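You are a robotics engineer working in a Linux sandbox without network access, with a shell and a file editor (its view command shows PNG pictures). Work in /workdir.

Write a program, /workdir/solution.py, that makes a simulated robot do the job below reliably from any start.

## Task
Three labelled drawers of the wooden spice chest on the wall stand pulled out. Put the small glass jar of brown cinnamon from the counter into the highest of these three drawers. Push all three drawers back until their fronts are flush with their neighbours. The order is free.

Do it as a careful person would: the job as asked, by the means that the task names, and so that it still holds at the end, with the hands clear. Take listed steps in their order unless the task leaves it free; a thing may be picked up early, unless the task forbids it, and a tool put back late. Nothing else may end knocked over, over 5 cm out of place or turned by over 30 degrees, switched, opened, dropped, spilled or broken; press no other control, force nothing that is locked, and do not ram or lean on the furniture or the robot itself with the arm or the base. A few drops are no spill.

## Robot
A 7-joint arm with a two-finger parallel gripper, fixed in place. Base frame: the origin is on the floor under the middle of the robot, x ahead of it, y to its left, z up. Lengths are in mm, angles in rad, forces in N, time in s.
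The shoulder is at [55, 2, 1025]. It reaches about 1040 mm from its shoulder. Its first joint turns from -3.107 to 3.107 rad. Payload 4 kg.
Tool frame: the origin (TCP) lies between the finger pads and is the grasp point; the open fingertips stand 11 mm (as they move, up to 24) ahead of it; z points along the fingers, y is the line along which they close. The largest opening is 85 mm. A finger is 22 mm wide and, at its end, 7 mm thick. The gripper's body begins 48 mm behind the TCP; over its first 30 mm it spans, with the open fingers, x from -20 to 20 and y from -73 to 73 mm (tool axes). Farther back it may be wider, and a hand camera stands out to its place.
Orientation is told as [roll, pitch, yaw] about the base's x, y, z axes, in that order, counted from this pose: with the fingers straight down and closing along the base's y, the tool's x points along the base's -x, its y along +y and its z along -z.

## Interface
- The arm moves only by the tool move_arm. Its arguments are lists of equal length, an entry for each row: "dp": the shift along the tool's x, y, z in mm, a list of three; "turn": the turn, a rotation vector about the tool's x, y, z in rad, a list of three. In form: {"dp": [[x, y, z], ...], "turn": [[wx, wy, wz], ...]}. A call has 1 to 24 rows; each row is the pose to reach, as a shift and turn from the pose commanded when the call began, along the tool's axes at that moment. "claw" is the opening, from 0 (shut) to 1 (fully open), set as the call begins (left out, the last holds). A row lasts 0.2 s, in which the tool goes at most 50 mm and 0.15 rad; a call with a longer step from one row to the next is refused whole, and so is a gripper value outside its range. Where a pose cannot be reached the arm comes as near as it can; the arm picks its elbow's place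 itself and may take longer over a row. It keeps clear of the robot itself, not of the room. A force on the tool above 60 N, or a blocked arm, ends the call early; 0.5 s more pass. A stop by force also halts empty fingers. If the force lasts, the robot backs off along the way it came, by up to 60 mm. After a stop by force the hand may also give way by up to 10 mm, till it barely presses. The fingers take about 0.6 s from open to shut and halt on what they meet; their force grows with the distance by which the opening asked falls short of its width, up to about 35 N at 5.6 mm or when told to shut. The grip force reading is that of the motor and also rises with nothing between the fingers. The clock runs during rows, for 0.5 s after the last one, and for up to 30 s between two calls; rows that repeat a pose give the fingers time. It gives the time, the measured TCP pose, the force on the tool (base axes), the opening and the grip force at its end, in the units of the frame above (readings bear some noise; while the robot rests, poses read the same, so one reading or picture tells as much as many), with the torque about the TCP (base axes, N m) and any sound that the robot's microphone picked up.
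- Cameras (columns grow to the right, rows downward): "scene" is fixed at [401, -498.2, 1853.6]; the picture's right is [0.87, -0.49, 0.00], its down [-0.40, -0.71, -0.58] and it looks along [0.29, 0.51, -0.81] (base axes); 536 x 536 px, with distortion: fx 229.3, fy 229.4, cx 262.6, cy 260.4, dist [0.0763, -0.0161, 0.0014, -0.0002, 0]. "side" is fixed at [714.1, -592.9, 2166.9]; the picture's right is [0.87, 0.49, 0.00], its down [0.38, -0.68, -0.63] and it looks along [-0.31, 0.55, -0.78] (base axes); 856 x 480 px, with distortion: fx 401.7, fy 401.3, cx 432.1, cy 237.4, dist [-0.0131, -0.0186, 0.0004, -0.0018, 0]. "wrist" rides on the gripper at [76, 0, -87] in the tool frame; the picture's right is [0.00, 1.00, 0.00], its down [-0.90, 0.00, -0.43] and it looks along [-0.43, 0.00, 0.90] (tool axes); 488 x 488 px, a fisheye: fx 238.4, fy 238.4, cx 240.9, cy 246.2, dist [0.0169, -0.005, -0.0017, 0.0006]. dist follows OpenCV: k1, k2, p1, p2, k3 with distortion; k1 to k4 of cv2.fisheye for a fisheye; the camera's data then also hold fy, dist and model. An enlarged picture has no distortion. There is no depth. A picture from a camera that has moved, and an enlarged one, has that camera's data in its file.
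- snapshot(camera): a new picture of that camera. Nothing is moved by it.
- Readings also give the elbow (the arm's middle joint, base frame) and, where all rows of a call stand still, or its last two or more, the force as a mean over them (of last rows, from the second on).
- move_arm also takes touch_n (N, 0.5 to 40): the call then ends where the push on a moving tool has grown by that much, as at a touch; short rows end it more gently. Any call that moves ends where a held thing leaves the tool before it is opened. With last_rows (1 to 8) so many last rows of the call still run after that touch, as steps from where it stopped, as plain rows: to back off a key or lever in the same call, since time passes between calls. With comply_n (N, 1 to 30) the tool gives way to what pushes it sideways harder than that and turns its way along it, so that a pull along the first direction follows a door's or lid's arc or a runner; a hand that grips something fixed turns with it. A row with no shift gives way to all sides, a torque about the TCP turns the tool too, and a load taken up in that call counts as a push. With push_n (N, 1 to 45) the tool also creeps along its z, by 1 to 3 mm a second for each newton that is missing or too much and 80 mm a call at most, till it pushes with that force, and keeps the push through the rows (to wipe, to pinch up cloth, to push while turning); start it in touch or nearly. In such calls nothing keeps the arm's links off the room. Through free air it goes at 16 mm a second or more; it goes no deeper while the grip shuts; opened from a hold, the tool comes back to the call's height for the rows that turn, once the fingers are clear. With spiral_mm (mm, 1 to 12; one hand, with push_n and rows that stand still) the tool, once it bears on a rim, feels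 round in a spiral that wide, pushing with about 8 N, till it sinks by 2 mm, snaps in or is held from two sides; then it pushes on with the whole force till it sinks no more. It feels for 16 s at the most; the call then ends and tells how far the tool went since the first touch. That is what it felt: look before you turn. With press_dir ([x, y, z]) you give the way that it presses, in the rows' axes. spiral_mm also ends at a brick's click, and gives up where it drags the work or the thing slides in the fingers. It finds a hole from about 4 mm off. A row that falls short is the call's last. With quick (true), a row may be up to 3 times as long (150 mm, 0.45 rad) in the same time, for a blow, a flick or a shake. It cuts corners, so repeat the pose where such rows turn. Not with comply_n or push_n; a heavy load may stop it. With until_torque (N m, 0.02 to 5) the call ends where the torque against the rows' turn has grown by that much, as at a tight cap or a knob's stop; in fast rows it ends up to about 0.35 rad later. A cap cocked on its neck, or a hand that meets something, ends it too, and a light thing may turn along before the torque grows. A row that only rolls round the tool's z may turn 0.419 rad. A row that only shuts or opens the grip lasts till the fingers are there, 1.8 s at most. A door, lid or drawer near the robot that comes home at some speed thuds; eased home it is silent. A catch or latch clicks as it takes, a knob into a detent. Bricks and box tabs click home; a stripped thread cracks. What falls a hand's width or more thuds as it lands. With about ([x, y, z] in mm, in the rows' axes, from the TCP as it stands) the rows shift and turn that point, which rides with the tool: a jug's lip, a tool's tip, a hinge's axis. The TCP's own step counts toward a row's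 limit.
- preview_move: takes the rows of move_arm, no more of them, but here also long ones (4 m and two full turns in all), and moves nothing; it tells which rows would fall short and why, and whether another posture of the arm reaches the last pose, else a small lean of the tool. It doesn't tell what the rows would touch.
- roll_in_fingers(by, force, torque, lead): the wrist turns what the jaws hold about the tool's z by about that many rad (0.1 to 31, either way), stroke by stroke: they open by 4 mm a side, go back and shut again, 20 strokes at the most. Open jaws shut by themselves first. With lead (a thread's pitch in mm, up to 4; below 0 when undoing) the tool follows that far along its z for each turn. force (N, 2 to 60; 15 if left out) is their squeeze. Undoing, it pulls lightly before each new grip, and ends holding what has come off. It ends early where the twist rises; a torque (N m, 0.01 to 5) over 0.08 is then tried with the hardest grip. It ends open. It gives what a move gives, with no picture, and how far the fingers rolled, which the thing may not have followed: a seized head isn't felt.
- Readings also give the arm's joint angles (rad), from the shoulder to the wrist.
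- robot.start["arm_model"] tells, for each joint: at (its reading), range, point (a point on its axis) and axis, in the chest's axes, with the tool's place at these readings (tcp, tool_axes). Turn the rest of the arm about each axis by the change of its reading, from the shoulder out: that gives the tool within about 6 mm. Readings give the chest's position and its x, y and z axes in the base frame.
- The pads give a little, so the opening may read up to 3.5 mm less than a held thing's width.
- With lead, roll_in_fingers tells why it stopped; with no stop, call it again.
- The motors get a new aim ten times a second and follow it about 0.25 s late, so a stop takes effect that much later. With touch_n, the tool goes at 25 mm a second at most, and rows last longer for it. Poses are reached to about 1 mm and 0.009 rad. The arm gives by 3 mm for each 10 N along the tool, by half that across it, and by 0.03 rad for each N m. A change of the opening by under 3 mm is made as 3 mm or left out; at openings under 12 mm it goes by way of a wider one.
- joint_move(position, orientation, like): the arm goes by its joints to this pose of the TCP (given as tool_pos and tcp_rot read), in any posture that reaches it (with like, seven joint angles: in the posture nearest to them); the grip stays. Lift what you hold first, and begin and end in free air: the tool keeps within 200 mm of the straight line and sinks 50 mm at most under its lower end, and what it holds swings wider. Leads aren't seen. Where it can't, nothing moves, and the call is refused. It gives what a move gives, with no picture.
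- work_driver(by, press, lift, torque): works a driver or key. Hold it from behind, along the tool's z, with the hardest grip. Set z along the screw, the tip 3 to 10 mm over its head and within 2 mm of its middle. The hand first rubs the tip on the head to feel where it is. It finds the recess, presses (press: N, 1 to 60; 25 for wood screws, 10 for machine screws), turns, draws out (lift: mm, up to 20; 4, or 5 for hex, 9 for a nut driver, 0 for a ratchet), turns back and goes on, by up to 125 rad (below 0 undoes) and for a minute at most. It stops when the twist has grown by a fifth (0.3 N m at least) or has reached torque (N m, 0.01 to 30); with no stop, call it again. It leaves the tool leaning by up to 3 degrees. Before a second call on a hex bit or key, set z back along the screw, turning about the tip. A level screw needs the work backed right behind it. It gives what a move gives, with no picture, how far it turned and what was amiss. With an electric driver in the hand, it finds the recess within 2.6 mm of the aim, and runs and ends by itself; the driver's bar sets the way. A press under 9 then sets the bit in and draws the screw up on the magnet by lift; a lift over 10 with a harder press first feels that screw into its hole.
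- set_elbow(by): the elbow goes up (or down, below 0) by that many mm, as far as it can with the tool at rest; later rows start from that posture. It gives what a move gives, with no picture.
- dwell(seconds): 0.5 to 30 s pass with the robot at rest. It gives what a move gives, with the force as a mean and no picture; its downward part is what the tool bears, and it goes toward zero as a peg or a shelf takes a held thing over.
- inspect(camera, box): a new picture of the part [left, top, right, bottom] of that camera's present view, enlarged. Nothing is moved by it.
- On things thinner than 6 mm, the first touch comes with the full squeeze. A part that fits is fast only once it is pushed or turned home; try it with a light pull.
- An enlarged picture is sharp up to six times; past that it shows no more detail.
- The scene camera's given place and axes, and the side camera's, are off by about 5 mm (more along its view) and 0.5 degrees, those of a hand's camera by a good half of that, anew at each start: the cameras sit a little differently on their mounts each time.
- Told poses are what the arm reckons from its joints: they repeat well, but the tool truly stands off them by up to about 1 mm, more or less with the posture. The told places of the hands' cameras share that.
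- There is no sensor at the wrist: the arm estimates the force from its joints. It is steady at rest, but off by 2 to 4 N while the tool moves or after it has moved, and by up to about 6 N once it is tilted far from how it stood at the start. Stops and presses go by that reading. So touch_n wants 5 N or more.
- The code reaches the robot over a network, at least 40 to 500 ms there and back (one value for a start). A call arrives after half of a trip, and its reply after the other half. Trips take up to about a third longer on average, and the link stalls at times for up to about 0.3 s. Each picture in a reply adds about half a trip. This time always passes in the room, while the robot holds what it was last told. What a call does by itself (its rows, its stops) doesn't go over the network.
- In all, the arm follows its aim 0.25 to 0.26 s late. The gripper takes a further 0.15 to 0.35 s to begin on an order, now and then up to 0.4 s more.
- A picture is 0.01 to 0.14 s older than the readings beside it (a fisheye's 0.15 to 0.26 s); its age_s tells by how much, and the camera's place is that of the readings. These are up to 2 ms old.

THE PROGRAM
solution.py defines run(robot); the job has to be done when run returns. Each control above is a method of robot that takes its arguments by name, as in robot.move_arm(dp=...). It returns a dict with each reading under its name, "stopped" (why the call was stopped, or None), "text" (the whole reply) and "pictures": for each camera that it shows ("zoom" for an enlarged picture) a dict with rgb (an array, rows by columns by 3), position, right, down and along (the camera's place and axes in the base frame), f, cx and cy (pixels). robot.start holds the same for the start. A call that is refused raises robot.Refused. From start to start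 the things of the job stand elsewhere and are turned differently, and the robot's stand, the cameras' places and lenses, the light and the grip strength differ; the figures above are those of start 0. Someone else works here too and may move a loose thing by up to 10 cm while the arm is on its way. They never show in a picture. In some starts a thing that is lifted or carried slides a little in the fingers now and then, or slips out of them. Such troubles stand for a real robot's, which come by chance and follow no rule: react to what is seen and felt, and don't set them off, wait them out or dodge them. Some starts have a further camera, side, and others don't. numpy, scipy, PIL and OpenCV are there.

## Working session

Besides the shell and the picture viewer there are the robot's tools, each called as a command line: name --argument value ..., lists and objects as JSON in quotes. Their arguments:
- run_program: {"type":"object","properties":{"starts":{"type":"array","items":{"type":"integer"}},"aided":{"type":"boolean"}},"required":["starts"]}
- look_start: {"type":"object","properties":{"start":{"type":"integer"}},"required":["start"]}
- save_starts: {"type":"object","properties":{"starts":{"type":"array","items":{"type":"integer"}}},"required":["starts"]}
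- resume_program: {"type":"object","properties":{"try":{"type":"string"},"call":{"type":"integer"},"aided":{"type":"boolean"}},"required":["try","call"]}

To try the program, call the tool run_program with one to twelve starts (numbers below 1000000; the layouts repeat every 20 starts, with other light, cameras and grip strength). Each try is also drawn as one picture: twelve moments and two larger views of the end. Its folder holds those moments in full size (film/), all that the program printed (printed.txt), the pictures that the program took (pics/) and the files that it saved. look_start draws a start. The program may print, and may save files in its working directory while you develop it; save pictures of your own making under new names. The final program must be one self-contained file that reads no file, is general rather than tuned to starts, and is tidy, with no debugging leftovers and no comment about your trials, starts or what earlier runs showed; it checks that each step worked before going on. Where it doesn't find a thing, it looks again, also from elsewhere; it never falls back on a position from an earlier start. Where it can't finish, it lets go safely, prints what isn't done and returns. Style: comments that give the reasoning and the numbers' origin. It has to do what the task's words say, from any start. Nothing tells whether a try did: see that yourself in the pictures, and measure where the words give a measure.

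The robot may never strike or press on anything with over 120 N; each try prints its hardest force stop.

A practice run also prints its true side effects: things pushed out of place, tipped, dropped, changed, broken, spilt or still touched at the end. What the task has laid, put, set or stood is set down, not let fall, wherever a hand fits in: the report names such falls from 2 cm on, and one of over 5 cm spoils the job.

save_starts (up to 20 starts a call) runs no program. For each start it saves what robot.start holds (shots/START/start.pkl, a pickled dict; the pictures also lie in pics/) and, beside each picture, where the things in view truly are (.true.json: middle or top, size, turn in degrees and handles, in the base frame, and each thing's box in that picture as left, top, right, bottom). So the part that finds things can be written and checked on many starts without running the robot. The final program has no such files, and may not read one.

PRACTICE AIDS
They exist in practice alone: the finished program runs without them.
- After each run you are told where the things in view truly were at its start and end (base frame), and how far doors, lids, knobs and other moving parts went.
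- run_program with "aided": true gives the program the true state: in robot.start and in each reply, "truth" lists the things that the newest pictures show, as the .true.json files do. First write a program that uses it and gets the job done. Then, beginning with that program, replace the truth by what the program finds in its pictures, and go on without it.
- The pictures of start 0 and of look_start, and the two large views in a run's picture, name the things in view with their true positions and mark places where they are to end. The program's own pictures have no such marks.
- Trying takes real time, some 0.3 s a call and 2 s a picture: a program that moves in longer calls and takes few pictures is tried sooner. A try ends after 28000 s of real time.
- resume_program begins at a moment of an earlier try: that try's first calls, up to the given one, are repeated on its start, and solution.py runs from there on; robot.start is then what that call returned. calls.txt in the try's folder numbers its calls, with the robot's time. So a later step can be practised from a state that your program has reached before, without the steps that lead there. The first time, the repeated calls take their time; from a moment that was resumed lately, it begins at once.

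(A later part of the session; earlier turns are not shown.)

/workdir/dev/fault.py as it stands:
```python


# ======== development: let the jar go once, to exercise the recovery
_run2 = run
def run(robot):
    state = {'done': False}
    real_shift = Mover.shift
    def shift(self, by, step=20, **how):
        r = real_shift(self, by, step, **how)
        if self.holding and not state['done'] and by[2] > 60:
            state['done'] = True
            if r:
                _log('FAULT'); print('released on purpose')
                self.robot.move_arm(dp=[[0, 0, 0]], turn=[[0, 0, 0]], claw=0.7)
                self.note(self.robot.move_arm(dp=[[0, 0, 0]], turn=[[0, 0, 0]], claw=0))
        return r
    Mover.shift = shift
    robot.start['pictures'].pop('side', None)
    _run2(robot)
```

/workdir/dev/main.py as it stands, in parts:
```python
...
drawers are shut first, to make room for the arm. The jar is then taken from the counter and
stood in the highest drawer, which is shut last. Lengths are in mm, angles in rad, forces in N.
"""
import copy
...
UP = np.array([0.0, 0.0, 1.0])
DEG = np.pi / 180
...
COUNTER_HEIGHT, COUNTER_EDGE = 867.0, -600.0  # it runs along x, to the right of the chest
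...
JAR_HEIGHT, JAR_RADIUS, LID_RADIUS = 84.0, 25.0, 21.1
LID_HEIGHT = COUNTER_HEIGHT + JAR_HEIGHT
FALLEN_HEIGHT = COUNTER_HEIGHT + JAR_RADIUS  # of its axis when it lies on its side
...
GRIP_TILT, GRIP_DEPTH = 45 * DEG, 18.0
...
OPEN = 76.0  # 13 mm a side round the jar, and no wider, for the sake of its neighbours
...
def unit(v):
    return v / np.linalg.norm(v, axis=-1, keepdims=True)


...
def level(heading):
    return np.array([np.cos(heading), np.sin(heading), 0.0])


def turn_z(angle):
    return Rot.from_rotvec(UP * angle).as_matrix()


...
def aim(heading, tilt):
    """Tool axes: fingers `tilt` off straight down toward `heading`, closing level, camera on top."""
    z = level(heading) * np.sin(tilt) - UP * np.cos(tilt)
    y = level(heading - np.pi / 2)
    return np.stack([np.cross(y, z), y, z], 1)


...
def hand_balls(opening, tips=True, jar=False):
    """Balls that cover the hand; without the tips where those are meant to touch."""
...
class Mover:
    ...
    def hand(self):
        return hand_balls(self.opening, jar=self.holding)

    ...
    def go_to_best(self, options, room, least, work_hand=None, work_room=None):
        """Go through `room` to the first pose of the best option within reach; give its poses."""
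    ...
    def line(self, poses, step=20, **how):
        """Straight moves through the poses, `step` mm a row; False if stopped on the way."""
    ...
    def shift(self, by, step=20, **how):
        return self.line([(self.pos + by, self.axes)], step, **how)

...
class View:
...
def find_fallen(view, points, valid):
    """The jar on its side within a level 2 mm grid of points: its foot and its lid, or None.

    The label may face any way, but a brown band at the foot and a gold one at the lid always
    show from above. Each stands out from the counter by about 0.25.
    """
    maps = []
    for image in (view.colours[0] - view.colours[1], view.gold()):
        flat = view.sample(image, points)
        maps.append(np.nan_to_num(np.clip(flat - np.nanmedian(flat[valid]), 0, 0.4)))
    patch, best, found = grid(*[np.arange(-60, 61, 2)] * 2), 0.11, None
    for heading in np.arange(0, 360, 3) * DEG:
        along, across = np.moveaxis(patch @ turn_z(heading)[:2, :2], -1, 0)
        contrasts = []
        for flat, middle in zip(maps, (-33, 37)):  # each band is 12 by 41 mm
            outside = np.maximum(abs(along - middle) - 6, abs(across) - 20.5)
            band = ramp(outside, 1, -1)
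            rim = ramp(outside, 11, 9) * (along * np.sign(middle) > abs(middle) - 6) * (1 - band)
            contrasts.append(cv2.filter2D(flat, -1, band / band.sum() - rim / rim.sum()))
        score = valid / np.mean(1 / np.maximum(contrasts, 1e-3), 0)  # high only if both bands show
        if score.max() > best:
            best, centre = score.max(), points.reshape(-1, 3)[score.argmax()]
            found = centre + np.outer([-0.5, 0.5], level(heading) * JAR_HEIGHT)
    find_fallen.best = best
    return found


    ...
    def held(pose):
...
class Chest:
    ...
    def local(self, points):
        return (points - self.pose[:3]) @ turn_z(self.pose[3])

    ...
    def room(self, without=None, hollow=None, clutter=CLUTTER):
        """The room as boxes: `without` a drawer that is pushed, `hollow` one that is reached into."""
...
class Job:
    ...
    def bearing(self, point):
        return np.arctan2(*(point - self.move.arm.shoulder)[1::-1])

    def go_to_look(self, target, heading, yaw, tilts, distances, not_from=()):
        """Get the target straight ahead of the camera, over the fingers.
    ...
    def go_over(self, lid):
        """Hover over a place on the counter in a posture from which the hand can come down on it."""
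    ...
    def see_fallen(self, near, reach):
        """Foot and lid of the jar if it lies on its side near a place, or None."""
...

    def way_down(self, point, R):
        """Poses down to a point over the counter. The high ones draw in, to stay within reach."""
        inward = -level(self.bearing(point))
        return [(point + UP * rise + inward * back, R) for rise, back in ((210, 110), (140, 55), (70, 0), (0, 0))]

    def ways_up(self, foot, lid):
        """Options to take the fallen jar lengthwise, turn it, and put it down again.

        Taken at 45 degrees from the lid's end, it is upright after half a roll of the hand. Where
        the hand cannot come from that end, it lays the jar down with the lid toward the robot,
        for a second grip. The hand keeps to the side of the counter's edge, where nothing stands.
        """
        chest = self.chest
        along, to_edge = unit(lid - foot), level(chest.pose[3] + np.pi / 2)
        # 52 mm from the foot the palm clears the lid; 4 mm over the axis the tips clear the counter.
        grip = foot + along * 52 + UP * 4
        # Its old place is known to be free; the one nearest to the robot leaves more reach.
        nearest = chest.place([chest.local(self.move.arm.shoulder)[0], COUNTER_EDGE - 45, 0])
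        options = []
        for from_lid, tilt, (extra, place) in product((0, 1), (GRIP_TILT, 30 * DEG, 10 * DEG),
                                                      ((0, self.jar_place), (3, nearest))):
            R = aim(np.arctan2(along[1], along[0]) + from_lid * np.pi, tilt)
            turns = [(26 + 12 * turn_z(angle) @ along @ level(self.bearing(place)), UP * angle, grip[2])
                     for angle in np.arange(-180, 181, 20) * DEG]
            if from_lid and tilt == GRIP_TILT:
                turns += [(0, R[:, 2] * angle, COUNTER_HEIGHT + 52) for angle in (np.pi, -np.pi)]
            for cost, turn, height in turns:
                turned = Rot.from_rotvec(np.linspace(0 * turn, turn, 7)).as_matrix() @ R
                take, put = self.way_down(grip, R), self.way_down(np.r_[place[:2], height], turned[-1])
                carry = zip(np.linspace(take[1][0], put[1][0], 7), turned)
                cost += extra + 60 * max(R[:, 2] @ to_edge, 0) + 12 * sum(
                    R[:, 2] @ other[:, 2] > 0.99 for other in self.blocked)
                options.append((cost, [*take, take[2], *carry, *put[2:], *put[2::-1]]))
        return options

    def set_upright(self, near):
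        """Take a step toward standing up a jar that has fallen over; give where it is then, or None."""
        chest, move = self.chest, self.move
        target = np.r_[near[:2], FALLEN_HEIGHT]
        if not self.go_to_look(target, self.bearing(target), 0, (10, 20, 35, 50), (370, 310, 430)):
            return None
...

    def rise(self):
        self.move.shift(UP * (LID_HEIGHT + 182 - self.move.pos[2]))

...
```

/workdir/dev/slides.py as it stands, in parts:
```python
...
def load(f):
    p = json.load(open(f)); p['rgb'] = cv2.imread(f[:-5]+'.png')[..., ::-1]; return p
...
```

```bash
cd /workdir && python - <<'E'
import pickle, numpy as np, cv2
ims=[]
for run,idx in (('021_start44',[16,18,21,27]),('021_start42',[22,23,25,26])):
    R=pickle.load(open(f'runs/{run}/pics.pkl','rb'))
    row=[R[i]['pic']['rgb'] for i in idx]
    ims.append(np.hstack(row))
cv2.imwrite('dev/a.png', np.vstack(ims)[...,::-1])
E
```

```text
(no output)
```

View /workdir/dev/a.png

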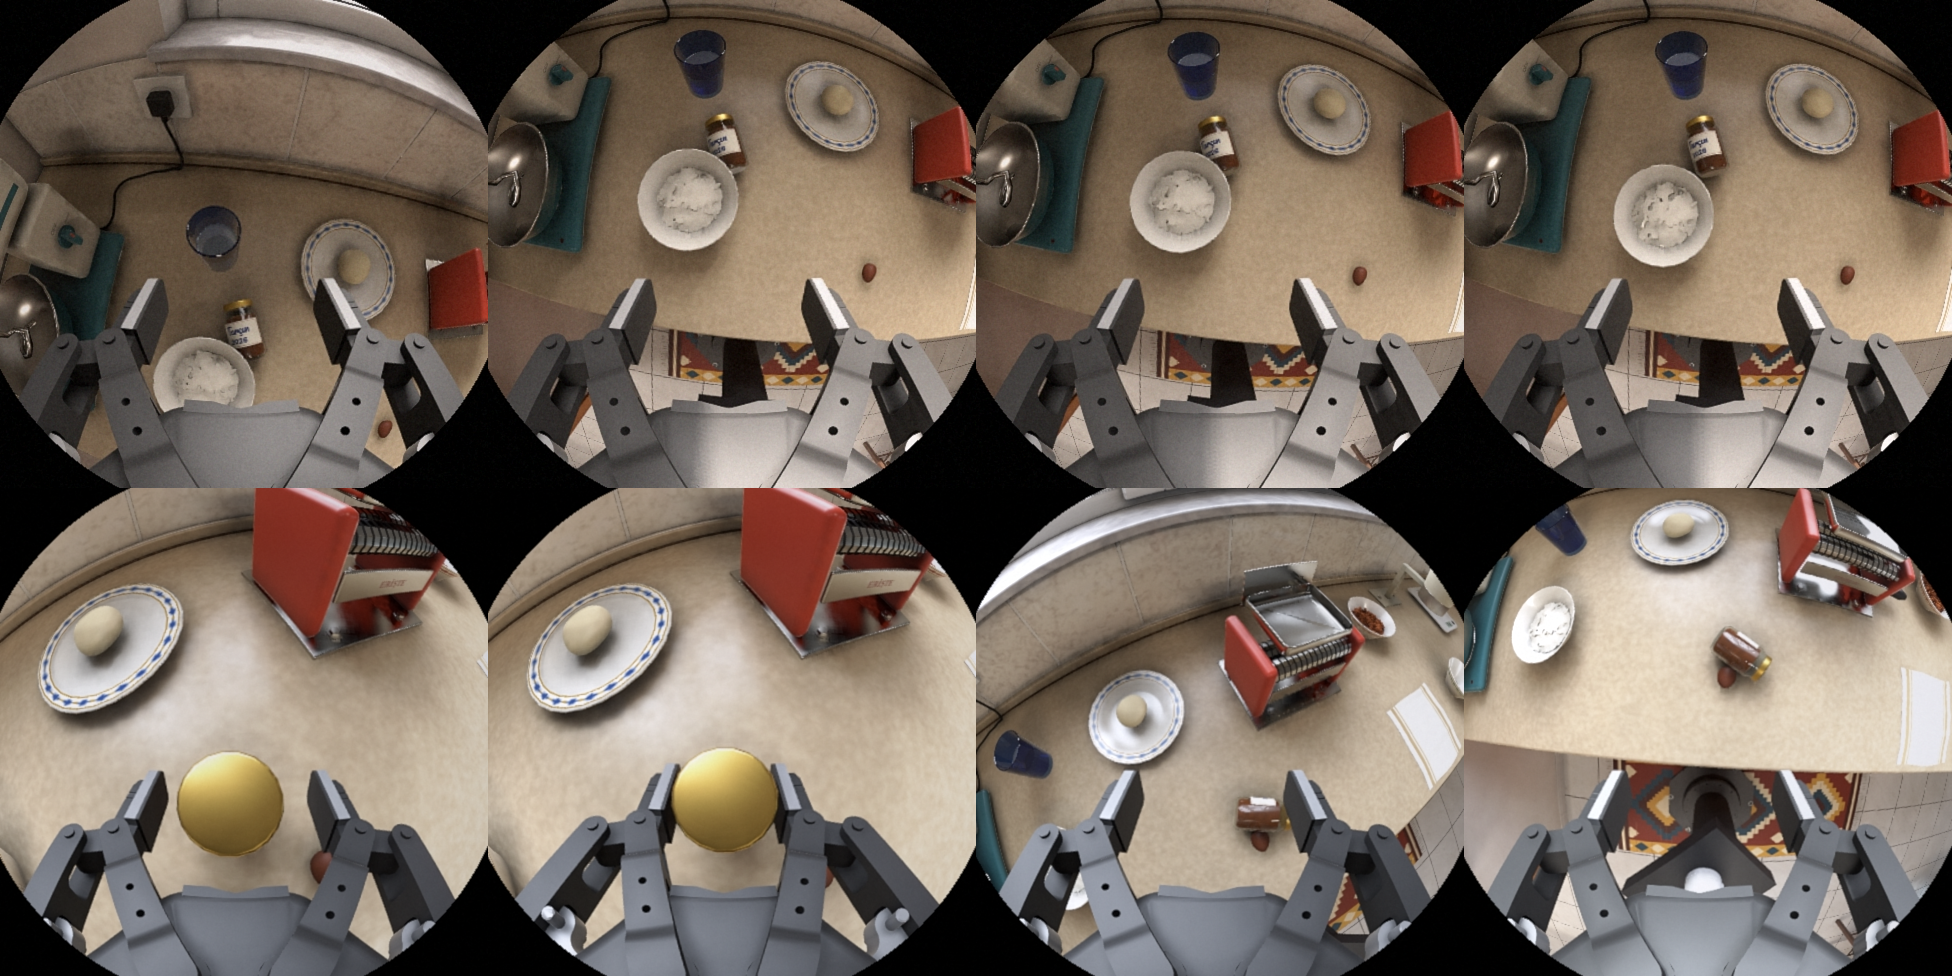

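```bash
cd /workdir && cat dev/fake3.py | head -80; cat dev/fake3.txt | tail -30
```

```text
"""kinematic fake: the righting of a fallen jar, with true perception"""
import util, sys, time, numpy as np
np.set_printoptions(precision=2,suppress=True,linewidth=200)
def trial(i,seed,src):
    ns={}; exec(src,ns)
    Rot=ns['Rot']; FD=ns['FINGERS_DOWN']; UP=ns['UP']; level=ns['level']
    s,seen=util.load_start(i); R,o=util.chest_frame(seen); h=np.arctan2(R[1,0],R[0,0])
    rng=np.random.default_rng(seed*100+i); arm=ns['Arm'](s)
    true=ns['Chest'](np.r_[o,h]); true.surveyed=True; true.out={(0,0):120.,(1,2):0.,(2,1):0.}
    jar0=np.array(seen['cinnamon jar']['centre'],float); jar0[2]=ns['LID_HEIGHT']
    while True:
        jar=jar0+(rng.uniform(40,100)*level(rng.uniform(0,7)) if seed%3==2 else 0)
        head=(seed*45+rng.uniform(0,45))*np.pi/180
        c=np.r_[jar[:2],891]+level(head)*45+level(head+np.pi/2)*rng.normal(0,35)
        if true.local(c)[1]<-610 and true.local(jar)[1]<-630: break
        if rng.random()<0.02: return ''
    J=dict(c=c,a=level(head),held=None); L=[]
    class F:
        class Refused(Exception): pass
        start=s; q=np.array(s['joint angles']); w=76; t=0
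        def rep(self):
            _,_,p,R=arm.forward(self.q)
            if J['held']: J['c']=p[0]+R[0]@J['held'][0]; J['a']=R[0]@J['held'][1]
            return {'time':self.t,'joint angles':self.q.tolist(),'tool_pos':p[0].tolist(),'tcp_rot':Rot.from_matrix(R[0]@FD).as_euler('xyz').tolist(),'grip_width':self.w,'stopped':None}
        def joint_move(self,position,orientation,like):
            self.t+=1+np.abs(like-self.q).max()*2; self.q=np.array(like); return self.rep()
        def move_arm(self,dp,turn,claw=None,touch_n=None):
            _,_,p,R=arm.forward(self.q)
            for d,t in zip(dp,turn):
                q,ok=arm.follow(self.q[None],p[0]+R[0]@d,R[0]@Rot.from_rotvec(t).as_matrix()); self.q=q[0]
                if not ok[0] or arm.slack(self.q)<0: L.append('SHORT')
            if claw==0:
                self.w=48; J['held']=(R[0].T@(J['c']-p[0]),R[0].T@J['a']); L.append(f'grip t{np.degrees(np.arccos(-R[0][2,2])):.0f} l{R[0][:,2]@level(h+np.pi/2):.1f}')
            elif claw is not None:
                self.w=claw*85
                if J['held']: L.append('up' if J['a'][2]>0.98 else f'lay{np.degrees(np.arccos(J["a"]@level(h+np.pi/2))):.0f}')
                J['held']=None
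            self.t+=0.5+0.2*len(dp); return self.rep()
    Job=ns['Job']
    Job.see_jar=lambda s_,near:np.r_[J['c'][:2],951] if J['a'][2]>0.98 else None
    Job.see_fallen=lambda s_,n,r:None if J['a'][2]>0.98 else np.r_[J['c'][:2],892]+np.outer([-42,42],J['a'])
    Job.jar_candidates=lambda s_:[jar]
    f=F(); job=Job(f); job.chest=true; job.jar_place=jar
    if not job.go_over(jar): return f'{i} {seed} no hover'
    f.t=0; t=time.time()
    try: job.find_jar(); e='ok'
    except ns['Trouble'] as x: e='TROUBLE'
    return f'{i} {seed} {e} d{np.linalg.norm((c-arm.shoulder)[:2]):.0f} t {f.t:.0f} cpu {time.time()-t:.0f} '+' '.join(dict.fromkeys(L) if 'SHORT' in L else L)
if __name__=='__main__':
    from multiprocessing import Pool
    src=open('main.py').read()
    with Pool(2) as p: r=[x for x in p.starmap(trial,[(i,k,src) for i in eval(sys.argv[1]) for k in eval(sys.argv[2])],1) if x]
    open('fake3.txt','w').write('\n'.join(r)+'\n')
    print(len(r),'trials',sum('ok' in x for x in r),'ok; rounds',np.bincount([x.count('grip') for x in r if 'ok' in x]))
    print('\n'.join(x for x in r if "ok" not in x or "SHORT" in x or x.count("grip")>2)[:5000])
16 2 ok d756 t 58 cpu 2 grip t45 l-0.7 up
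16 3 TROUBLE d727 t 5 cpu 1 
16 4 ok d672 t 102 cpu 5 grip t10 l0.0 lay10 grip t45 l-0.7 up
16 5 ok d797 t 109 cpu 5 grip t30 l-0.4 lay56 grip t45 l-0.4 up
16 6 ok d767 t 111 cpu 5 grip t30 l-0.5 lay58 grip t45 l-0.4 up
16 7 ok d712 t 98 cpu 5 grip t45 l-0.1 lay77 grip t45 l-0.2 up
17 0 ok d612 t 51 cpu 3 grip t45 l-0.4 up
17 1 ok d600 t 57 cpu 3 grip t45 l-0.7 up
17 2 ok d698 t 52 cpu 2 grip t45 l-0.6 up
17 3 ok d626 t 54 cpu 4 grip t45 l-0.0 up
17 4 ok d650 t 118 cpu 6 grip t10 l-0.1 lay13 grip t45 l-0.7 up
17 5 ok d650 t 115 cpu 6 grip t10 l-0.1 lay6 grip t45 l-0.7 up
17 6 ok d694 t 101 cpu 5 grip t10 l-0.2 lay19 grip t45 l-0.7 up
17 7 ok d678 t 109 cpu 5 grip t10 l-0.1 lay10 grip t45 l-0.7 up
18 0 ok d669 t 90 cpu 5 grip t10 l-0.1 lay8 grip t45 l-0.7 up
18 1 ok d585 t 51 cpu 3 grip t45 l-0.7 up
18 2 ok d673 t 58 cpu 2 grip t45 l-0.6 up
18 3 ok d634 t 56 cpu 3 grip t45 l-0.0 up
18 4 ok d595 t 56 cpu 4 grip t45 l0.2 up
18 5 ok d650 t 104 cpu 6 grip t10 l-0.2 lay35 grip t45 l-0.6 up
18 6 ok d668 t 105 cpu 6 grip t10 l-0.2 lay44 grip t45 l-0.5 up
18 7 ok d632 t 104 cpu 6 grip t10 l-0.0 lay18 grip t45 l-0.7 up
19 0 ok d553 t 52 cpu 4 grip t45 l-0.2 up
19 1 ok d557 t 54 cpu 3 grip t45 l-0.7 up
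19 2 ok d580 t 51 cpu 3 grip t45 l-0.6 up
19 3 ok d523 t 53 cpu 3 grip t45 l-0.4 up
19 4 ok d626 t 116 cpu 6 grip t10 l-0.1 lay14 grip t45 l-0.7 up
19 5 ok d628 t 115 cpu 6 grip t10 l-0.2 lay18 grip t45 l-0.7 up
19 6 ok d656 t 108 cpu 6 grip t10 l-0.2 lay14 grip t45 l-0.7 up
19 7 ok d587 t 51 cpu 3 grip t45 l0.1 up
```

```bash
cd /workdir && cp dev/main.py dev/main_before_bank.py && python - <<'E'
s=open('dev/main.py').read()
a=s.index("    def way_down(self, point, R):"); b=s.index("    def rise(self):")
new='''    def way_down(self, point, R):
        """Poses down to a point over the counter. The high ones draw in, to stay within reach."""
        inward = -level(self.bearing(point))
        return [(point + UP * rise + inward * back, R)
                for rise, back in ((210, 110), (140, 55), (70, 0), (0, 0))]

    def ways_up(self, foot, lid):
        """Options to take the fallen jar lengthwise, turn it, and put it down again.

        Taken at 45 degrees from the lid's end, it is upright after half a roll of the hand. Where
        the hand cannot come from that end, it lays the jar down with the lid toward the robot,
        for a second grip. The hand keeps to the side of the counter's edge, where nothing stands.
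        """
        chest = self.chest
        along, to_edge = unit(lid - foot), level(chest.pose[3] + np.pi / 2)
        # Its old place is known to be free; the one nearest to the robot leaves more reach.
        nearest = chest.place([chest.local(self.move.arm.shoulder)[0], COUNTER_EDGE - 45, 0])
        # Banking the hand about the jar's axis gains reach where the jar lies crosswise.
        slants = np.array([(45, 0), (30, 0), (10, 0), (10, 20), (10, -20)]) * DEG
        options = []
        for from_lid, (tilt, bank), (extra, place) in product(
                (False, True), slants, ((0, self.jar_place), (3, nearest))):
            R = (Rot.from_rotvec(along * bank).as_matrix()
                 @ aim(np.arctan2(along[1], along[0]) + from_lid * np.pi, tilt))
            # At this point of the jar the palm clears its ends and the lower tip the counter.
            grip = foot + along * 52 + UP * (4 + 20 * abs(bank))
            tried = sum(R[:, 2] @ other[:, 2] > 0.99 for other in self.blocked)
            extra += 60 * max(R[:, 2] @ to_edge, 0) + 20 * abs(bank) + 12 * tried
            turns = [(26 + 12 * turn_z(angle) @ along @ level(self.bearing(place)), UP * angle, grip[2])
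                     for angle in np.arange(-180, 181, 20) * DEG]
            if from_lid and tilt == GRIP_TILT:
                turns += [(0, R[:, 2] * angle, COUNTER_HEIGHT + 52) for angle in (np.pi, -np.pi)]
            for cost, turn, height in turns:
                turned = Rot.from_rotvec(np.linspace(0 * turn, turn, 7)).as_matrix() @ R
                take, put = self.way_down(grip, R), self.way_down(np.r_[place[:2], height], turned[-1])
                carry = zip(np.linspace(take[1][0], put[1][0], 7), turned)
                options.append((cost + extra, [*take, take[2], *carry, *put[2:], *put[2::-1]]))
        return options

    def set_upright(self, near):
        """Take a step toward standing up a jar that has fallen over; give where it is then, or None."""
        chest, move = self.chest, self.move
        target = np.r_[near[:2], FALLEN_HEIGHT]
        if not self.go_to_look(target, self.bearing(target), 0, (10, 20, 35, 50), (370, 310, 430)):
            return None
        ends = self.see_fallen(target, 220)
        if ends is None or not self.go_over(np.r_[ends.mean(0)[:2], LID_HEIGHT]):
            return None
        ends = self.see_fallen(ends.mean(0), 120)  # from straight above, this is good to 3 mm
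        poses = ends is not None and move.go_to_best(self.ways_up(*ends), chest.room(), -25,
                                                     hand_balls(OPEN), chest.room(clutter=10))
        if not poses:
            return None
        take, carry, (down, R), leave = poses[:4], poses[4:-4], poses[-4], poses[-3:]
        # A jar rolls till something stops it, so a finger may come down on that neighbour. As long
        # as the tips get down to the jar's axis, which they pass by 14 mm at the aim, it can be held.
        if not move.line(take[1:], 5, touch_n=8):
            move.shift(UP * 2)
        short = move.pos[2] - take[-1][0][2]
        done = short < 18
        if done:
            move.grip(0)
            done = JAR_RADIUS + LID_RADIUS < move.opening < 2 * JAR_RADIUS + 4 and move.line(carry)
        if done and not move.line([(down + UP * (short + 15), R)], 5, touch_n=12):
            move.line([*carry[::-1], (take[-1][0] + UP * short, take[-1][1])])  # back to where it lay
            done = False
        if done:
            move.line([(down - UP * 6, R)], 2, touch_n=8)
        else:
            self.blocked.append(take[0][1])
        move.grip(OPEN)
        place = np.r_[move.pos[:2], LID_HEIGHT]
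        move.line(leave if done else take[2::-1])
        return place

'''
s=s[:a]+new+s[b:]
s=s.replace("    find_fallen.best = best\n","")
s=s.replace('''stood in the highest drawer, which is shut last. Lengths are in mm, angles in rad, forces in N.
''','''stood in the highest drawer, which is shut last. A jar that slides in the fingers is put down and
taken anew; one that has fallen over is stood up first. Lengths are in mm, angles in rad, forces in N.
''')
open('dev/main.py','w').write(s)
E
awk 'length>104 {print FILENAME": "FNR": "length}' dev/main.py; cd dev && time python fake3.py 'range(20)' 'range(8)' 2>&1 | tail -20
```

```text
dev/main.py: 734: 106
dev/main.py: 735: 106
dev/main.py: 787: 109
dev/main.py: 912: 105
dev/main.py: 1123: 111
158 trials 157 ok; rounds [ 0 75 81  1]
13 0 TROUBLE d800 t 3 cpu 0 
14 5 ok d703 t 147 cpu 10 grip t10 l-0.1 lay2 grip t10 l-0.2 lay2 grip t45 l-0.7 up
real	7m41.469s
user	14m56.779s
sys	0m12.428s
```

```bash
cd /workdir && cmp solution.py dev/good3.py && echo "solution is good3" && python - <<'E'
s=open('dev/main.py').read()
old="as the tips get down to the jar's axis, which they pass by 14 mm at the aim, it can be held."
assert old in s
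s=s.replace(old,"as the tips get down to the jar's axis, which they pass by 18 mm at the aim, it can be held.")
open('dev/main.py','w').write(s)
E
grep -n "find_fallen.best\|bank" dev/main.py; for n in 734 735 787 912 1123; do sed -n ${n}p dev/main.py; done; cat dev/main.py dev/wrap.py dev/fault.py > solution.py; python -c "import ast;ast.parse(open('solution.py').read())"
```

```text
solution is good3
980:        for from_lid, (tilt, bank), (extra, place) in product(
982:            R = (Rot.from_rotvec(along * bank).as_matrix()
985:            grip = foot + along * 52 + UP * (4 + 20 * abs(bank))
987:            extra += 60 * max(R[:, 2] @ to_edge, 0) + 20 * abs(bank) + 12 * tried
                parts = [[(FRONT_OUTER, -SIDE_OUTER, FRONT_BOTTOM), (FRONT_INNER, SIDE_OUTER, FRONT_TOP)],
                         [(KNOB_FACE, -SIDE_OUTER, FRONT_BOTTOM), (FRONT_OUTER, SIDE_OUTER, KNOB_RADIUS)],
                cost = (2 * abs(off - yaw) + abs(tilt - tilts[0])) * DEG + abs(distance - distances[0]) / 150
        for along, over in ((-500, 160), (-280, 160), (-720, 160), (-500, 320), (-500, 40), (-900, 200)):
        for yaw, swing, lean, far in product(np.array([0, 7, -7, 14, -14]) * DEG, np.array([0, 20, -20]) * DEG,
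```

run_program --starts '[42,44,46,58,65,70,73,76]' --aided true

```text
start 42: the program ran to its end; ended at 301 s after 142 calls; force stops 0; side effects: none; picture: runs/022_start42/film.png
truly, at the start (base frame, mm): cinnamon jar middle [483.0, -357.0, 909.0], turned 166.0 degrees; cinnamon drawer middle [308.0, 626.0, 1290.0], slid to 120.0 (shut 0.0, open 125.0); sugar drawer middle [549.0, 443.0, 1182.0], slid to 80.0 (shut 0.0, open 125.0); walnut drawer middle [428.0, 534.0, 1074.0], slid to 100.0 (shut 0.0, open 125.0); flour bowl middle [670.0, -175.0, 894.0], turned 135.0 degrees; chestnut middle [396.0, -339.0, 877.0], turned 135.0 degrees; dough mixer hook middle [870.0, 35.0, 970.0], turned to 0.0 degrees (shut 0.0, open 360.0); dough mixer head middle [923.0, -18.0, 1101.0], turned to -0.0 degrees (shut 0.0, open 55.0); mixer bowl middle [873.0, 32.0, 936.0], turned 135.0 degrees
truly, at the end (base frame, mm): cinnamon jar middle [406.0, 722.0, 1305.0], turned 124.0 degrees; cinnamon drawer middle [393.0, 711.0, 1290.0], slid to -0.0 (shut 0.0, open 125.0); sugar drawer middle [605.0, 499.0, 1182.0], slid to -0.0 (shut 0.0, open 125.0); walnut drawer middle [499.0, 605.0, 1074.0], slid to -0.0 (shut 0.0, open 125.0); sage drawer middle [499.0, 605.0, 1182.0], slid to 0.0 (shut 0.0, open 125.0); mahlab drawer middle [605.0, 499.0, 1290.0], slid to 0.0 (shut 0.0, open 125.0); aniseed drawer middle [499.0, 605.0, 1290.0], slid to 0.0 (shut 0.0, open 125.0); bay leaf drawer middle [605.0, 499.0, 1074.0], slid to 0.0 (shut 0.0, open 125.0); tea drawer middle [711.0, 393.0, 1182.0], slid to -0.0 (shut 0.0, open 125.0); linden drawer middle [393.0, 711.0, 1182.0], slid to 0.0 (shut 0.0, open 125.0); soap drawer middle [711.0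, 393.0, 1290.0], slid to 0.0 (shut 0.0, open 125.0); clove drawer middle [711.0, 393.0, 1074.0], slid to 0.0 (shut 0.0, open 125.0); garlic drawer middle [393.0, 711.0, 1074.0], slid to 0.0 (shut 0.0, open 125.0)
truly, parts that move: cinnamon drawer slides from 0 (shut) to 125 (open) mm: 120 at the start, -0 to 120 on the way, -0 at the end; sugar drawer slides from 0 (shut) to 125 (open) mm: 80 at the start, -0 to 80 on the way, -0 at the end; walnut drawer slides from 0 (shut) to 125 (open) mm: 100 at the start, -0 to 100 on the way, -0 at the end; dough mixer hook turns from 0 (shut) to 360 (open) degrees: 0 at the start, 0 to 0 on the way, 0 at the end; dough mixer head turns from 0 (shut) to 55 (open) degrees: -0 at the start, -0 to -0 on the way, -0 at the end; soap drawer slides from 0 (shut) to 125 (open) mm: 0 at the start, 0 to 0 on the way, 0 at the end; linden drawer slides from 0 (shut) to 125 (open) mm: 0 at the start, 0 to 0 on the way, 0 at the end; aniseed drawer slides from 0 (shut) to 125 (open) mm: 0 at the start, 0 to 0 on the way, 0 at the end
released on purpose
The jar stands in the highest drawer, and the three drawers are flush.

start 44: the program ran to its end; ended at 352 s after 161 calls; force stops 0; side effects: none; picture: runs/022_start44/film.png
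truly, at the start (base frame, mm): cinnamon jar middle [32.0, -710.0, 909.0], turned 51.0 degrees; cinnamon drawer middle [511.0, 175.0, 1290.0], slid to 120.0 (shut 0.0, open 125.0); sugar drawer middle [551.0, -125.0, 1182.0], slid to 80.0 (shut 0.0, open 125.0); walnut drawer middle [531.0, 25.0, 1074.0], slid to 100.0 (shut 0.0, open 125.0); walnut middle [536.0, 10.0, 1062.0], turned -88.0 degrees; sugar cube middle [554.0, -103.0, 1161.0], turned -84.0 degrees; walnut middle [537.0, 66.0, 1062.0], turned -103.0 degrees; sugar cube middle [583.0, -102.0, 1161.0], turned -70.0 degrees; walnut middle [588.0, 11.0, 1062.0], turned -107.0 degrees; sage drawer middle [631.0, 25.0, 1182.0], slid to 0.0 (shut 0.0, open 125.0); bay leaf drawer middle [631.0, -125.0, 1074.0], slid to 0.0 (shut 0.0, open 125.0); aniseed drawer middle [631.0, 25.0, 1290.0], slid to 0.0 (shut 0.0, open 125.0); mahlab drawer middle [631.0, -125.0, 1290.0], slid to 0.0 (shut 0.0, open 125.0); linden drawer middle [631.0, 175.0, 1182.0], slid to 0.0 (shut 0.0, open 125.0); garlic drawer middle [631.0, 175.0, 1074.0], slid to 0.0 (shut 0.0, open 125.0); tea drawer middle [631.0, -275.0, 1182.0], slid to -0.0 (shut 0.0, open 125.0)
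truly, at the end (base frame, mm): cinnamon jar middle [649.0, 175.0, 1305.0], turned 77.0 degrees; cinnamon drawer middle [631.0, 175.0, 1290.0], slid to -0.0 (shut 0.0, open 125.0); sugar drawer middle [631.0, -125.0, 1182.0], slid to -0.0 (shut 0.0, open 125.0); walnut drawer middle [631.0, 25.0, 1074.0], slid to -0.0 (shut 0.0, open 125.0); mahlab drawer middle [631.0, -125.0, 1290.0], slid to 0.0 (shut 0.0, open 125.0); aniseed drawer middle [631.0, 25.0, 1290.0], slid to 0.0 (shut 0.0, open 125.0); sage drawer middle [631.0, 25.0, 1182.0], slid to 0.0 (shut 0.0, open 125.0); sugar cube middle [634.0, -103.0, 1161.0], turned -84.0 degrees; soap drawer middle [631.0, -275.0, 1290.0], slid to 0.0 (shut 0.0, open 125.0); sugar cube middle [663.0, -102.0, 1161.0], turned -70.0 degrees
truly, parts that move: cinnamon drawer slides from 0 (shut) to 125 (open) mm: 120 at the start, -0 to 120 on the way, -0 at the end; sugar drawer slides from 0 (shut) to 125 (open) mm: 80 at the start, -0 to 80 on the way, -0 at the end; walnut drawer slides from 0 (shut) to 125 (open) mm: 100 at the start, -0 to 100 on the way, -0 at the end; sage drawer slides from 0 (shut) to 125 (open) mm: 0 at the start, 0 to 0 on the way, 0 at the end; bay leaf drawer slides from 0 (shut) to 125 (open) mm: 0 at the start, 0 to 0 on the way, 0 at the end; aniseed drawer slides from 0 (shut) to 125 (open) mm: 0 at the start, 0 to 0 on the way, 0 at the end; mahlab drawer slides from 0 (shut) to 125 (open) mm: 0 at the start, 0 to 0 on the way, 0 at the end; linden drawer slides from 0 (shut) to 125 (open) mm: 0 at the start, 0 to 0 on the way, 0 at the end
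released on purpose
The jar stands in the highest drawer, and the three drawers are flush.

start 46: the program ran to its end; ended at 184 s after 113 calls; force stops 0; side effects: none; picture: runs/022_start46/film.png
truly, at the start (base frame, mm): cinnamon jar middle [617.0, -436.0, 909.0], turned -56.0 degrees; cinnamon drawer middle [450.0, 485.0, 1290.0], slid to 120.0 (shut 0.0, open 125.0); sugar drawer middle [690.0, 301.0, 1182.0], slid to 80.0 (shut 0.0, open 125.0); walnut drawer middle [570.0, 393.0, 1074.0], slid to 100.0 (shut 0.0, open 125.0); sugar cube middle [677.0, 319.0, 1161.0], turned -39.0 degrees
truly, at the end (base frame, mm): cinnamon jar middle [547.0, 580.0, 1305.0], turned 10.0 degrees; cinnamon drawer middle [534.0, 570.0, 1290.0], slid to -0.0 (shut 0.0, open 125.0); sugar drawer middle [747.0, 358.0, 1182.0], slid to -0.0 (shut 0.0, open 125.0); walnut drawer middle [641.0, 464.0, 1074.0], slid to -0.0 (shut 0.0, open 125.0); mahlab drawer middle [747.0, 358.0, 1290.0], slid to 0.0 (shut 0.0, open 125.0); aniseed drawer middle [641.0, 464.0, 1290.0], slid to 0.0 (shut 0.0, open 125.0); sage drawer middle [641.0, 464.0, 1182.0], slid to 0.0 (shut 0.0, open 125.0); sugar cube middle [713.0, 399.0, 1161.0], turned -57.0 degrees; sugar cube middle [734.0, 376.0, 1161.0], turned -39.0 degrees; soap drawer middle [853.0, 252.0, 1290.0], slid to 0.0 (shut 0.0, open 125.0); sugar cube middle [753.0, 396.0, 1161.0], turned -25.0 degrees; sugar cube middle [735.0, 418.0, 1161.0], turned -28.0 degrees
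truly, parts that move: cinnamon drawer slides from 0 (shut) to 125 (open) mm: 120 at the start, -0 to 120 on the way, -0 at the end; sugar drawer slides from 0 (shut) to 125 (open) mm: 80 at the start, -0 to 80 on the way, -0 at the end; walnut drawer slides from 0 (shut) to 125 (open) mm: 100 at the start, -0 to 100 on the way, -0 at the end; sage drawer slides from 0 (shut) to 125 (open) mm: 0 at the start, 0 to 0 on the way, 0 at the end; aniseed drawer slides from 0 (shut) to 125 (open) mm: 0 at the start, 0 to 0 on the way, 0 at the end; linden drawer slides from 0 (shut) to 125 (open) mm: 0 at the start, 0 to 0 on the way, 0 at the end; garlic drawer slides from 0 (shut) to 125 (open) mm: 0 at the start, 0 to 0 on the way, 0 at the end; mahlab drawer slides from 0 (shut) to 125 (open) mm: 0 at the start, 0 to 0 on the way, 0 at the end
released on purpose
The jar stands in the highest drawer, and the three drawers are flush.

start 58: the program ran to its end; ended at 413 s after 175 calls; force stops 0; side effects: none; picture: runs/022_start58/film.png
truly, at the start (base frame, mm): cinnamon jar middle [182.0, -621.0, 909.0], turned -147.0 degrees; cinnamon drawer middle [511.0, 75.0, 1290.0], slid to 120.0 (shut 0.0, open 125.0); sugar drawer middle [551.0, -225.0, 1182.0], slid to 80.0 (shut 0.0, open 125.0); walnut drawer middle [531.0, -75.0, 1074.0], slid to 100.0 (shut 0.0, open 125.0); linden drawer middle [631.0, 75.0, 1182.0], slid to 0.0 (shut 0.0, open 125.0); garlic drawer middle [631.0, 75.0, 1074.0], slid to 0.0 (shut 0.0, open 125.0); walnut middle [537.0, -34.0, 1062.0], turned -103.0 degrees; walnut middle [587.0, -38.0, 1062.0], turned -99.0 degrees; walnut middle [536.0, -90.0, 1062.0], turned -88.0 degrees; walnut middle [588.0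, -89.0, 1062.0], turned -107.0 degrees; sage drawer middle [631.0, -75.0, 1182.0], slid to 0.0 (shut 0.0, open 125.0)
truly, at the end (base frame, mm): cinnamon jar middle [659.0, 75.0, 1305.0], turned -32.0 degrees; cinnamon drawer middle [631.0, 75.0, 1290.0], slid to -0.0 (shut 0.0, open 125.0); sugar drawer middle [631.0, -225.0, 1182.0], slid to -0.0 (shut 0.0, open 125.0); walnut drawer middle [631.0, -75.0, 1074.0], slid to -0.0 (shut 0.0, open 125.0); mahlab drawer middle [631.0, -225.0, 1290.0], slid to 0.0 (shut 0.0, open 125.0); aniseed drawer middle [631.0, -75.0, 1290.0], slid to 0.0 (shut 0.0, open 125.0); sage drawer middle [631.0, -75.0, 1182.0], slid to 0.0 (shut 0.0, open 125.0); sugar cube middle [636.0, -172.0, 1161.0], turned -102.0 degrees; sugar cube middle [634.0, -203.0, 1161.0], turned -84.0 degrees; soap drawer middle [631.0, -375.0, 1290.0], slid to 0.0 (shut 0.0, open 125.0); sugar cube middle [663.0, -202.0, 1161.0], turned -70.0 degrees; sugar cube middle [666.0, -174.0, 1161.0], turned -73.0 degrees
truly, parts that move: cinnamon drawer slides from 0 (shut) to 125 (open) mm: 120 at the start, -0 to 120 on the way, -0 at the end; sugar drawer slides from 0 (shut) to 125 (open) mm: 80 at the start, -0 to 80 on the way, -0 at the end; walnut drawer slides from 0 (shut) to 125 (open) mm: 100 at the start, -0 to 100 on the way, -0 at the end; linden drawer slides from 0 (shut) to 125 (open) mm: 0 at the start, 0 to 0 on the way, 0 at the end; garlic drawer slides from 0 (shut) to 125 (open) mm: 0 at the start, 0 to 0 on the way, 0 at the end; sage drawer slides from 0 (shut) to 125 (open) mm: 0 at the start, 0 to 0 on the way, 0 at the end; aniseed drawer slides from 0 (shut) to 125 (open) mm: 0 at the start, 0 to 0 on the way, 0 at the end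; mahlab drawer slides from 0 (shut) to 125 (open) mm: 0 at the start, 0 to 0 on the way, 0 at the end
released on purpose
The jar stands in the highest drawer, and the three drawers are flush.

start 65: the program ran to its end; ended at 240 s after 136 calls; force stops 0; side effects: none; picture: runs/022_start65/film.png
truly, at the start (base frame, mm): cinnamon jar middle [203.0, -529.0, 909.0], turned 167.0 degrees; cinnamon drawer middle [461.0, 125.0, 1290.0], slid to 120.0 (shut 0.0, open 125.0); sugar drawer middle [501.0, -175.0, 1182.0], slid to 80.0 (shut 0.0, open 125.0); walnut drawer middle [481.0, -25.0, 1074.0], slid to 100.0 (shut 0.0, open 125.0); sugar cube middle [504.0, -153.0, 1161.0], turned -84.0 degrees; sugar cube middle [506.0, -122.0, 1161.0], turned -102.0 degrees; tea drawer middle [581.0, -325.0, 1182.0], slid to -0.0 (shut 0.0, open 125.0); clove drawer middle [581.0, -325.0, 1074.0], slid to 0.0 (shut 0.0, open 125.0); sugar cube middle [536.0, -124.0, 1161.0], turned -73.0 degrees; bay leaf drawer middle [581.0, -175.0, 1074.0], slid to 0.0 (shut 0.0, open 125.0); soap drawer middle [581.0, -325.0, 1290.0], slid to 0.0 (shut 0.0, open 125.0); walnut middle [486.0, -40.0, 1062.0], turned -88.0 degrees; mahlab drawer middle [581.0, -175.0, 1290.0], slid to 0.0 (shut 0.0, open 125.0); walnut middle [538.0, -39.0, 1062.0], turned -107.0 degrees; walnut middle [487.0, 16.0, 1062.0], turned -103.0 degrees; sage drawer middle [581.0, -25.0, 1182.0], slid to 0.0 (shut 0.0, open 125.0)
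truly, at the end (base frame, mm): cinnamon jar middle [602.0, 125.0, 1305.0], turned 15.0 degrees; cinnamon drawer middle [581.0, 125.0, 1290.0], slid to -0.0 (shut 0.0, open 125.0); sugar drawer middle [581.0, -175.0, 1182.0], slid to -0.0 (shut 0.0, open 125.0); walnut drawer middle [581.0, -25.0, 1074.0], slid to -0.0 (shut 0.0, open 125.0); aniseed drawer middle [581.0, -25.0, 1290.0], slid to 0.0 (shut 0.0, open 125.0); mahlab drawer middle [581.0, -175.0, 1290.0], slid to 0.0 (shut 0.0, open 125.0); sage drawer middle [581.0, -25.0, 1182.0], slid to 0.0 (shut 0.0, open 125.0); sugar cube middle [586.0, -122.0, 1161.0], turned -102.0 degrees; sugar cube middle [584.0, -153.0, 1161.0], turned -84.0 degrees; soap drawer middle [581.0, -325.0, 1290.0], slid to 0.0 (shut 0.0, open 125.0); sugar cube middle [616.0, -124.0, 1161.0], turned -73.0 degrees
truly, parts that move: cinnamon drawer slides from 0 (shut) to 125 (open) mm: 120 at the start, -0 to 120 on the way, -0 at the end; sugar drawer slides from 0 (shut) to 125 (open) mm: 80 at the start, -0 to 80 on the way, -0 at the end; walnut drawer slides from 0 (shut) to 125 (open) mm: 100 at the start, -0 to 100 on the way, -0 at the end; tea drawer slides from 0 (shut) to 125 (open) mm: -0 at the start, -0 to -0 on the way, -0 at the end; clove drawer slides from 0 (shut) to 125 (open) mm: 0 at the start, 0 to 0 on the way, 0 at the end; bay leaf drawer slides from 0 (shut) to 125 (open) mm: 0 at the start, 0 to 0 on the way, 0 at the end; soap drawer slides from 0 (shut) to 125 (open) mm: 0 at the start, 0 to 0 on the way, 0 at the end; mahlab drawer slides from 0 (shut) to 125 (open) mm: 0 at the start, 0 to 0 on the way, 0 at the end
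released on purpose
The jar stands in the highest drawer, and the three drawers are flush.

start 70: the program ran to its end; ended at 337 s after 166 calls; force stops 0; side effects: none; picture: runs/022_start70/film.png
truly, at the start (base frame, mm): cinnamon jar middle [167.0, -612.0, 909.0], turned -21.0 degrees; cinnamon drawer middle [661.0, 125.0, 1290.0], slid to 120.0 (shut 0.0, open 125.0); sugar drawer middle [701.0, -175.0, 1182.0], slid to 80.0 (shut 0.0, open 125.0); walnut drawer middle [681.0, -25.0, 1074.0], slid to 100.0 (shut 0.0, open 125.0); walnut middle [686.0, -40.0, 1062.0], turned -88.0 degrees; walnut middle [687.0, 16.0, 1062.0], turned -103.0 degrees; sugar cube middle [706.0, -122.0, 1161.0], turned -102.0 degrees; sugar cube middle [704.0, -153.0, 1161.0], turned -84.0 degrees; walnut middle [738.0, -39.0, 1062.0], turned -107.0 degrees; sugar cube middle [736.0, -124.0, 1161.0], turned -73.0 degrees; walnut middle [737.0, 12.0, 1062.0], turned -99.0 degrees; sugar cube middle [733.0, -152.0, 1161.0], turned -70.0 degrees; sage drawer middle [781.0, -25.0, 1182.0], slid to 0.0 (shut 0.0, open 125.0); bay leaf drawer middle [781.0, -175.0, 1074.0], slid to 0.0 (shut 0.0, open 125.0); aniseed drawer middle [781.0, -25.0, 1290.0], slid to 0.0 (shut 0.0, open 125.0); linden drawer middle [781.0, 125.0, 1182.0], slid to 0.0 (shut 0.0, open 125.0)
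truly, at the end (base frame, mm): cinnamon jar middle [801.0, 124.0, 1305.0], turned 6.0 degrees; cinnamon drawer middle [781.0, 125.0, 1290.0], slid to -0.0 (shut 0.0, open 125.0); sugar drawer middle [781.0, -175.0, 1182.0], slid to -0.0 (shut 0.0, open 125.0); walnut drawer middle [781.0, -25.0, 1074.0], slid to -0.0 (shut 0.0, open 125.0); mahlab drawer middle [781.0, -175.0, 1290.0], slid to 0.0 (shut 0.0, open 125.0); aniseed drawer middle [781.0, -25.0, 1290.0], slid to 0.0 (shut 0.0, open 125.0); sage drawer middle [781.0, -25.0, 1182.0], slid to 0.0 (shut 0.0, open 125.0); sugar cube middle [786.0, -122.0, 1161.0], turned -102.0 degrees; sugar cube middle [784.0, -153.0, 1161.0], turned -84.0 degrees; soap drawer middle [781.0, -325.0, 1290.0], slid to 0.0 (shut 0.0, open 125.0); sugar cube middle [813.0, -152.0, 1161.0], turned -70.0 degrees; sugar cube middle [816.0, -124.0, 1161.0], turned -73.0 degrees
truly, parts that move: cinnamon drawer slides from 0 (shut) to 125 (open) mm: 120 at the start, -0 to 120 on the way, -0 at the end; sugar drawer slides from 0 (shut) to 125 (open) mm: 80 at the start, -0 to 80 on the way, -0 at the end; walnut drawer slides from 0 (shut) to 125 (open) mm: 100 at the start, -0 to 100 on the way, -0 at the end; sage drawer slides from 0 (shut) to 125 (open) mm: 0 at the start, 0 to 0 on the way, 0 at the end; bay leaf drawer slides from 0 (shut) to 125 (open) mm: 0 at the start, 0 to 0 on the way, 0 at the end; aniseed drawer slides from 0 (shut) to 125 (open) mm: 0 at the start, 0 to 0 on the way, 0 at the end; linden drawer slides from 0 (shut) to 125 (open) mm: 0 at the start, 0 to 0 on the way, 0 at the end; garlic drawer slides from 0 (shut) to 125 (open) mm: 0 at the start, 0 to 0 on the way, 0 at the end
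released on purpose
The jar stands in the highest drawer, and the three drawers are flush.

start 73: the program ran to its end; ended at 118 s after 73 calls; force stops 0; side effects: spice on the floor; picture: runs/022_start73/film.png
truly, at the start (base frame, mm): cinnamon jar middle [462.0, -565.0, 909.0], turned 78.0 degrees; cinnamon drawer middle [711.0, 75.0, 1290.0], slid to 120.0 (shut 0.0, open 125.0); sugar drawer middle [751.0, -225.0, 1182.0], slid to 80.0 (shut 0.0, open 125.0); walnut drawer middle [731.0, -75.0, 1074.0], slid to 100.0 (shut 0.0, open 125.0); walnut middle [736.0, -90.0, 1062.0], turned -88.0 degrees; walnut middle [737.0, -34.0, 1062.0], turned -103.0 degrees; sugar cube middle [756.0, -172.0, 1161.0], turned -102.0 degrees; sugar cube middle [754.0, -203.0, 1161.0], turned -84.0 degrees; walnut middle [788.0, -89.0, 1062.0], turned -107.0 degrees; walnut middle [787.0, -38.0, 1062.0], turned -99.0 degrees; sugar cube middle [786.0, -174.0, 1161.0], turned -73.0 degrees; sugar cube middle [783.0, -202.0, 1161.0], turned -70.0 degrees; sage drawer middle [831.0, -75.0, 1182.0], slid to 0.0 (shut 0.0, open 125.0); bay leaf drawer middle [831.0, -225.0, 1074.0], slid to 0.0 (shut 0.0, open 125.0); aniseed drawer middle [831.0, -75.0, 1290.0], slid to 0.0 (shut 0.0, open 125.0); linden drawer middle [831.0, 75.0, 1182.0], slid to 0.0 (shut 0.0, open 125.0)
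truly, at the end (base frame, mm): cinnamon jar middle [616.0, -57.0, 26.0], turned -105.0 degrees; cinnamon drawer middle [711.0, 75.0, 1290.0], slid to 120.0 (shut 0.0, open 125.0); sugar drawer middle [831.0, -225.0, 1182.0], slid to -0.0 (shut 0.0, open 125.0); walnut drawer middle [831.0, -75.0, 1074.0], slid to -0.0 (shut 0.0, open 125.0); chestnut middle [90.0, -670.0, 877.0], turned 90.0 degrees; white dough cloth middle [-373.0, -648.0, 868.0], its own corners [[-266.0, -745.0, 868.0], [-274.0, -547.0, 868.0], [-473.0, -555.0, 868.0], [-465.0, -752.0, 868.0]], 100% lying open; noodle roller crank middle [-221.0, -890.0, 923.0], turned to -0.0 degrees (shut 0.0, open 360.0)
truly, parts that move: cinnamon drawer slides from 0 (shut) to 125 (open) mm: 120 at the start, 120 to 120 on the way, 120 at the end; sugar drawer slides from 0 (shut) to 125 (open) mm: 80 at the start, -0 to 80 on the way, -0 at the end; walnut drawer slides from 0 (shut) to 125 (open) mm: 100 at the start, -0 to 100 on the way, -0 at the end; sage drawer slides from 0 (shut) to 125 (open) mm: 0 at the start, 0 to 0 on the way, 0 at the end; bay leaf drawer slides from 0 (shut) to 125 (open) mm: 0 at the start, 0 to 0 on the way, 0 at the end; aniseed drawer slides from 0 (shut) to 125 (open) mm: 0 at the start, 0 to 0 on the way, 0 at the end; linden drawer slides from 0 (shut) to 125 (open) mm: 0 at the start, 0 to 0 on the way, 0 at the end; garlic drawer slides from 0 (shut) to 125 (open) mm: 0 at the start, 0 to 0 on the way, 0 at the end
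released on purpose
Stopped: did not find the jar on the counter. Not done: put the jar into the highest drawer; shut that drawer.

start 76: the program ran to its end; ended at 277 s after 161 calls; force stops 0; side effects: none; picture: runs/022_start76/film.png
truly, at the start (base frame, mm): cinnamon jar middle [17.0, -700.0, 909.0], turned -69.0 degrees; cinnamon drawer middle [511.0, 75.0, 1290.0], slid to 120.0 (shut 0.0, open 125.0); sugar drawer middle [551.0, -225.0, 1182.0], slid to 80.0 (shut 0.0, open 125.0); walnut drawer middle [531.0, -75.0, 1074.0], slid to 100.0 (shut 0.0, open 125.0); linden drawer middle [631.0, 75.0, 1182.0], slid to 0.0 (shut 0.0, open 125.0); garlic drawer middle [631.0, 75.0, 1074.0], slid to 0.0 (shut 0.0, open 125.0); walnut middle [537.0, -34.0, 1062.0], turned -103.0 degrees; walnut middle [587.0, -38.0, 1062.0], turned -99.0 degrees; walnut middle [536.0, -90.0, 1062.0], turned -88.0 degrees; walnut middle [588.0, -89.0, 1062.0], turned -107.0 degrees; sage drawer middle [631.0, -75.0, 1182.0], slid to 0.0 (shut 0.0, open 125.0)
truly, at the end (base frame, mm): cinnamon jar middle [651.0, 73.0, 1305.0], turned -94.0 degrees; cinnamon drawer middle [631.0, 75.0, 1290.0], slid to -0.0 (shut 0.0, open 125.0); sugar drawer middle [631.0, -225.0, 1182.0], slid to -0.0 (shut 0.0, open 125.0); walnut drawer middle [631.0, -75.0, 1074.0], slid to -0.0 (shut 0.0, open 125.0); mahlab drawer middle [631.0, -225.0, 1290.0], slid to 0.0 (shut 0.0, open 125.0); aniseed drawer middle [631.0, -75.0, 1290.0], slid to 0.0 (shut 0.0, open 125.0); sage drawer middle [631.0, -75.0, 1182.0], slid to 0.0 (shut 0.0, open 125.0); soap drawer middle [631.0, -375.0, 1290.0], slid to 0.0 (shut 0.0, open 125.0)
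truly, parts that move: cinnamon drawer slides from 0 (shut) to 125 (open) mm: 120 at the start, -0 to 120 on the way, -0 at the end; sugar drawer slides from 0 (shut) to 125 (open) mm: 80 at the start, -0 to 80 on the way, -0 at the end; walnut drawer slides from 0 (shut) to 125 (open) mm: 100 at the start, -0 to 100 on the way, -0 at the end; linden drawer slides from 0 (shut) to 125 (open) mm: 0 at the start, 0 to 0 on the way, 0 at the end; garlic drawer slides from 0 (shut) to 125 (open) mm: 0 at the start, 0 to 0 on the way, 0 at the end; sage drawer slides from 0 (shut) to 125 (open) mm: 0 at the start, 0 to 0 on the way, 0 at the end; aniseed drawer slides from 0 (shut) to 125 (open) mm: 0 at the start, 0 to 0 on the way, 0 at the end; mahlab drawer slides from 0 (shut) to 125 (open) mm: 0 at the start, 0 to 0 on the way, 0 at the end
released on purpose
The jar stands in the highest drawer, and the three drawers are flush.
```

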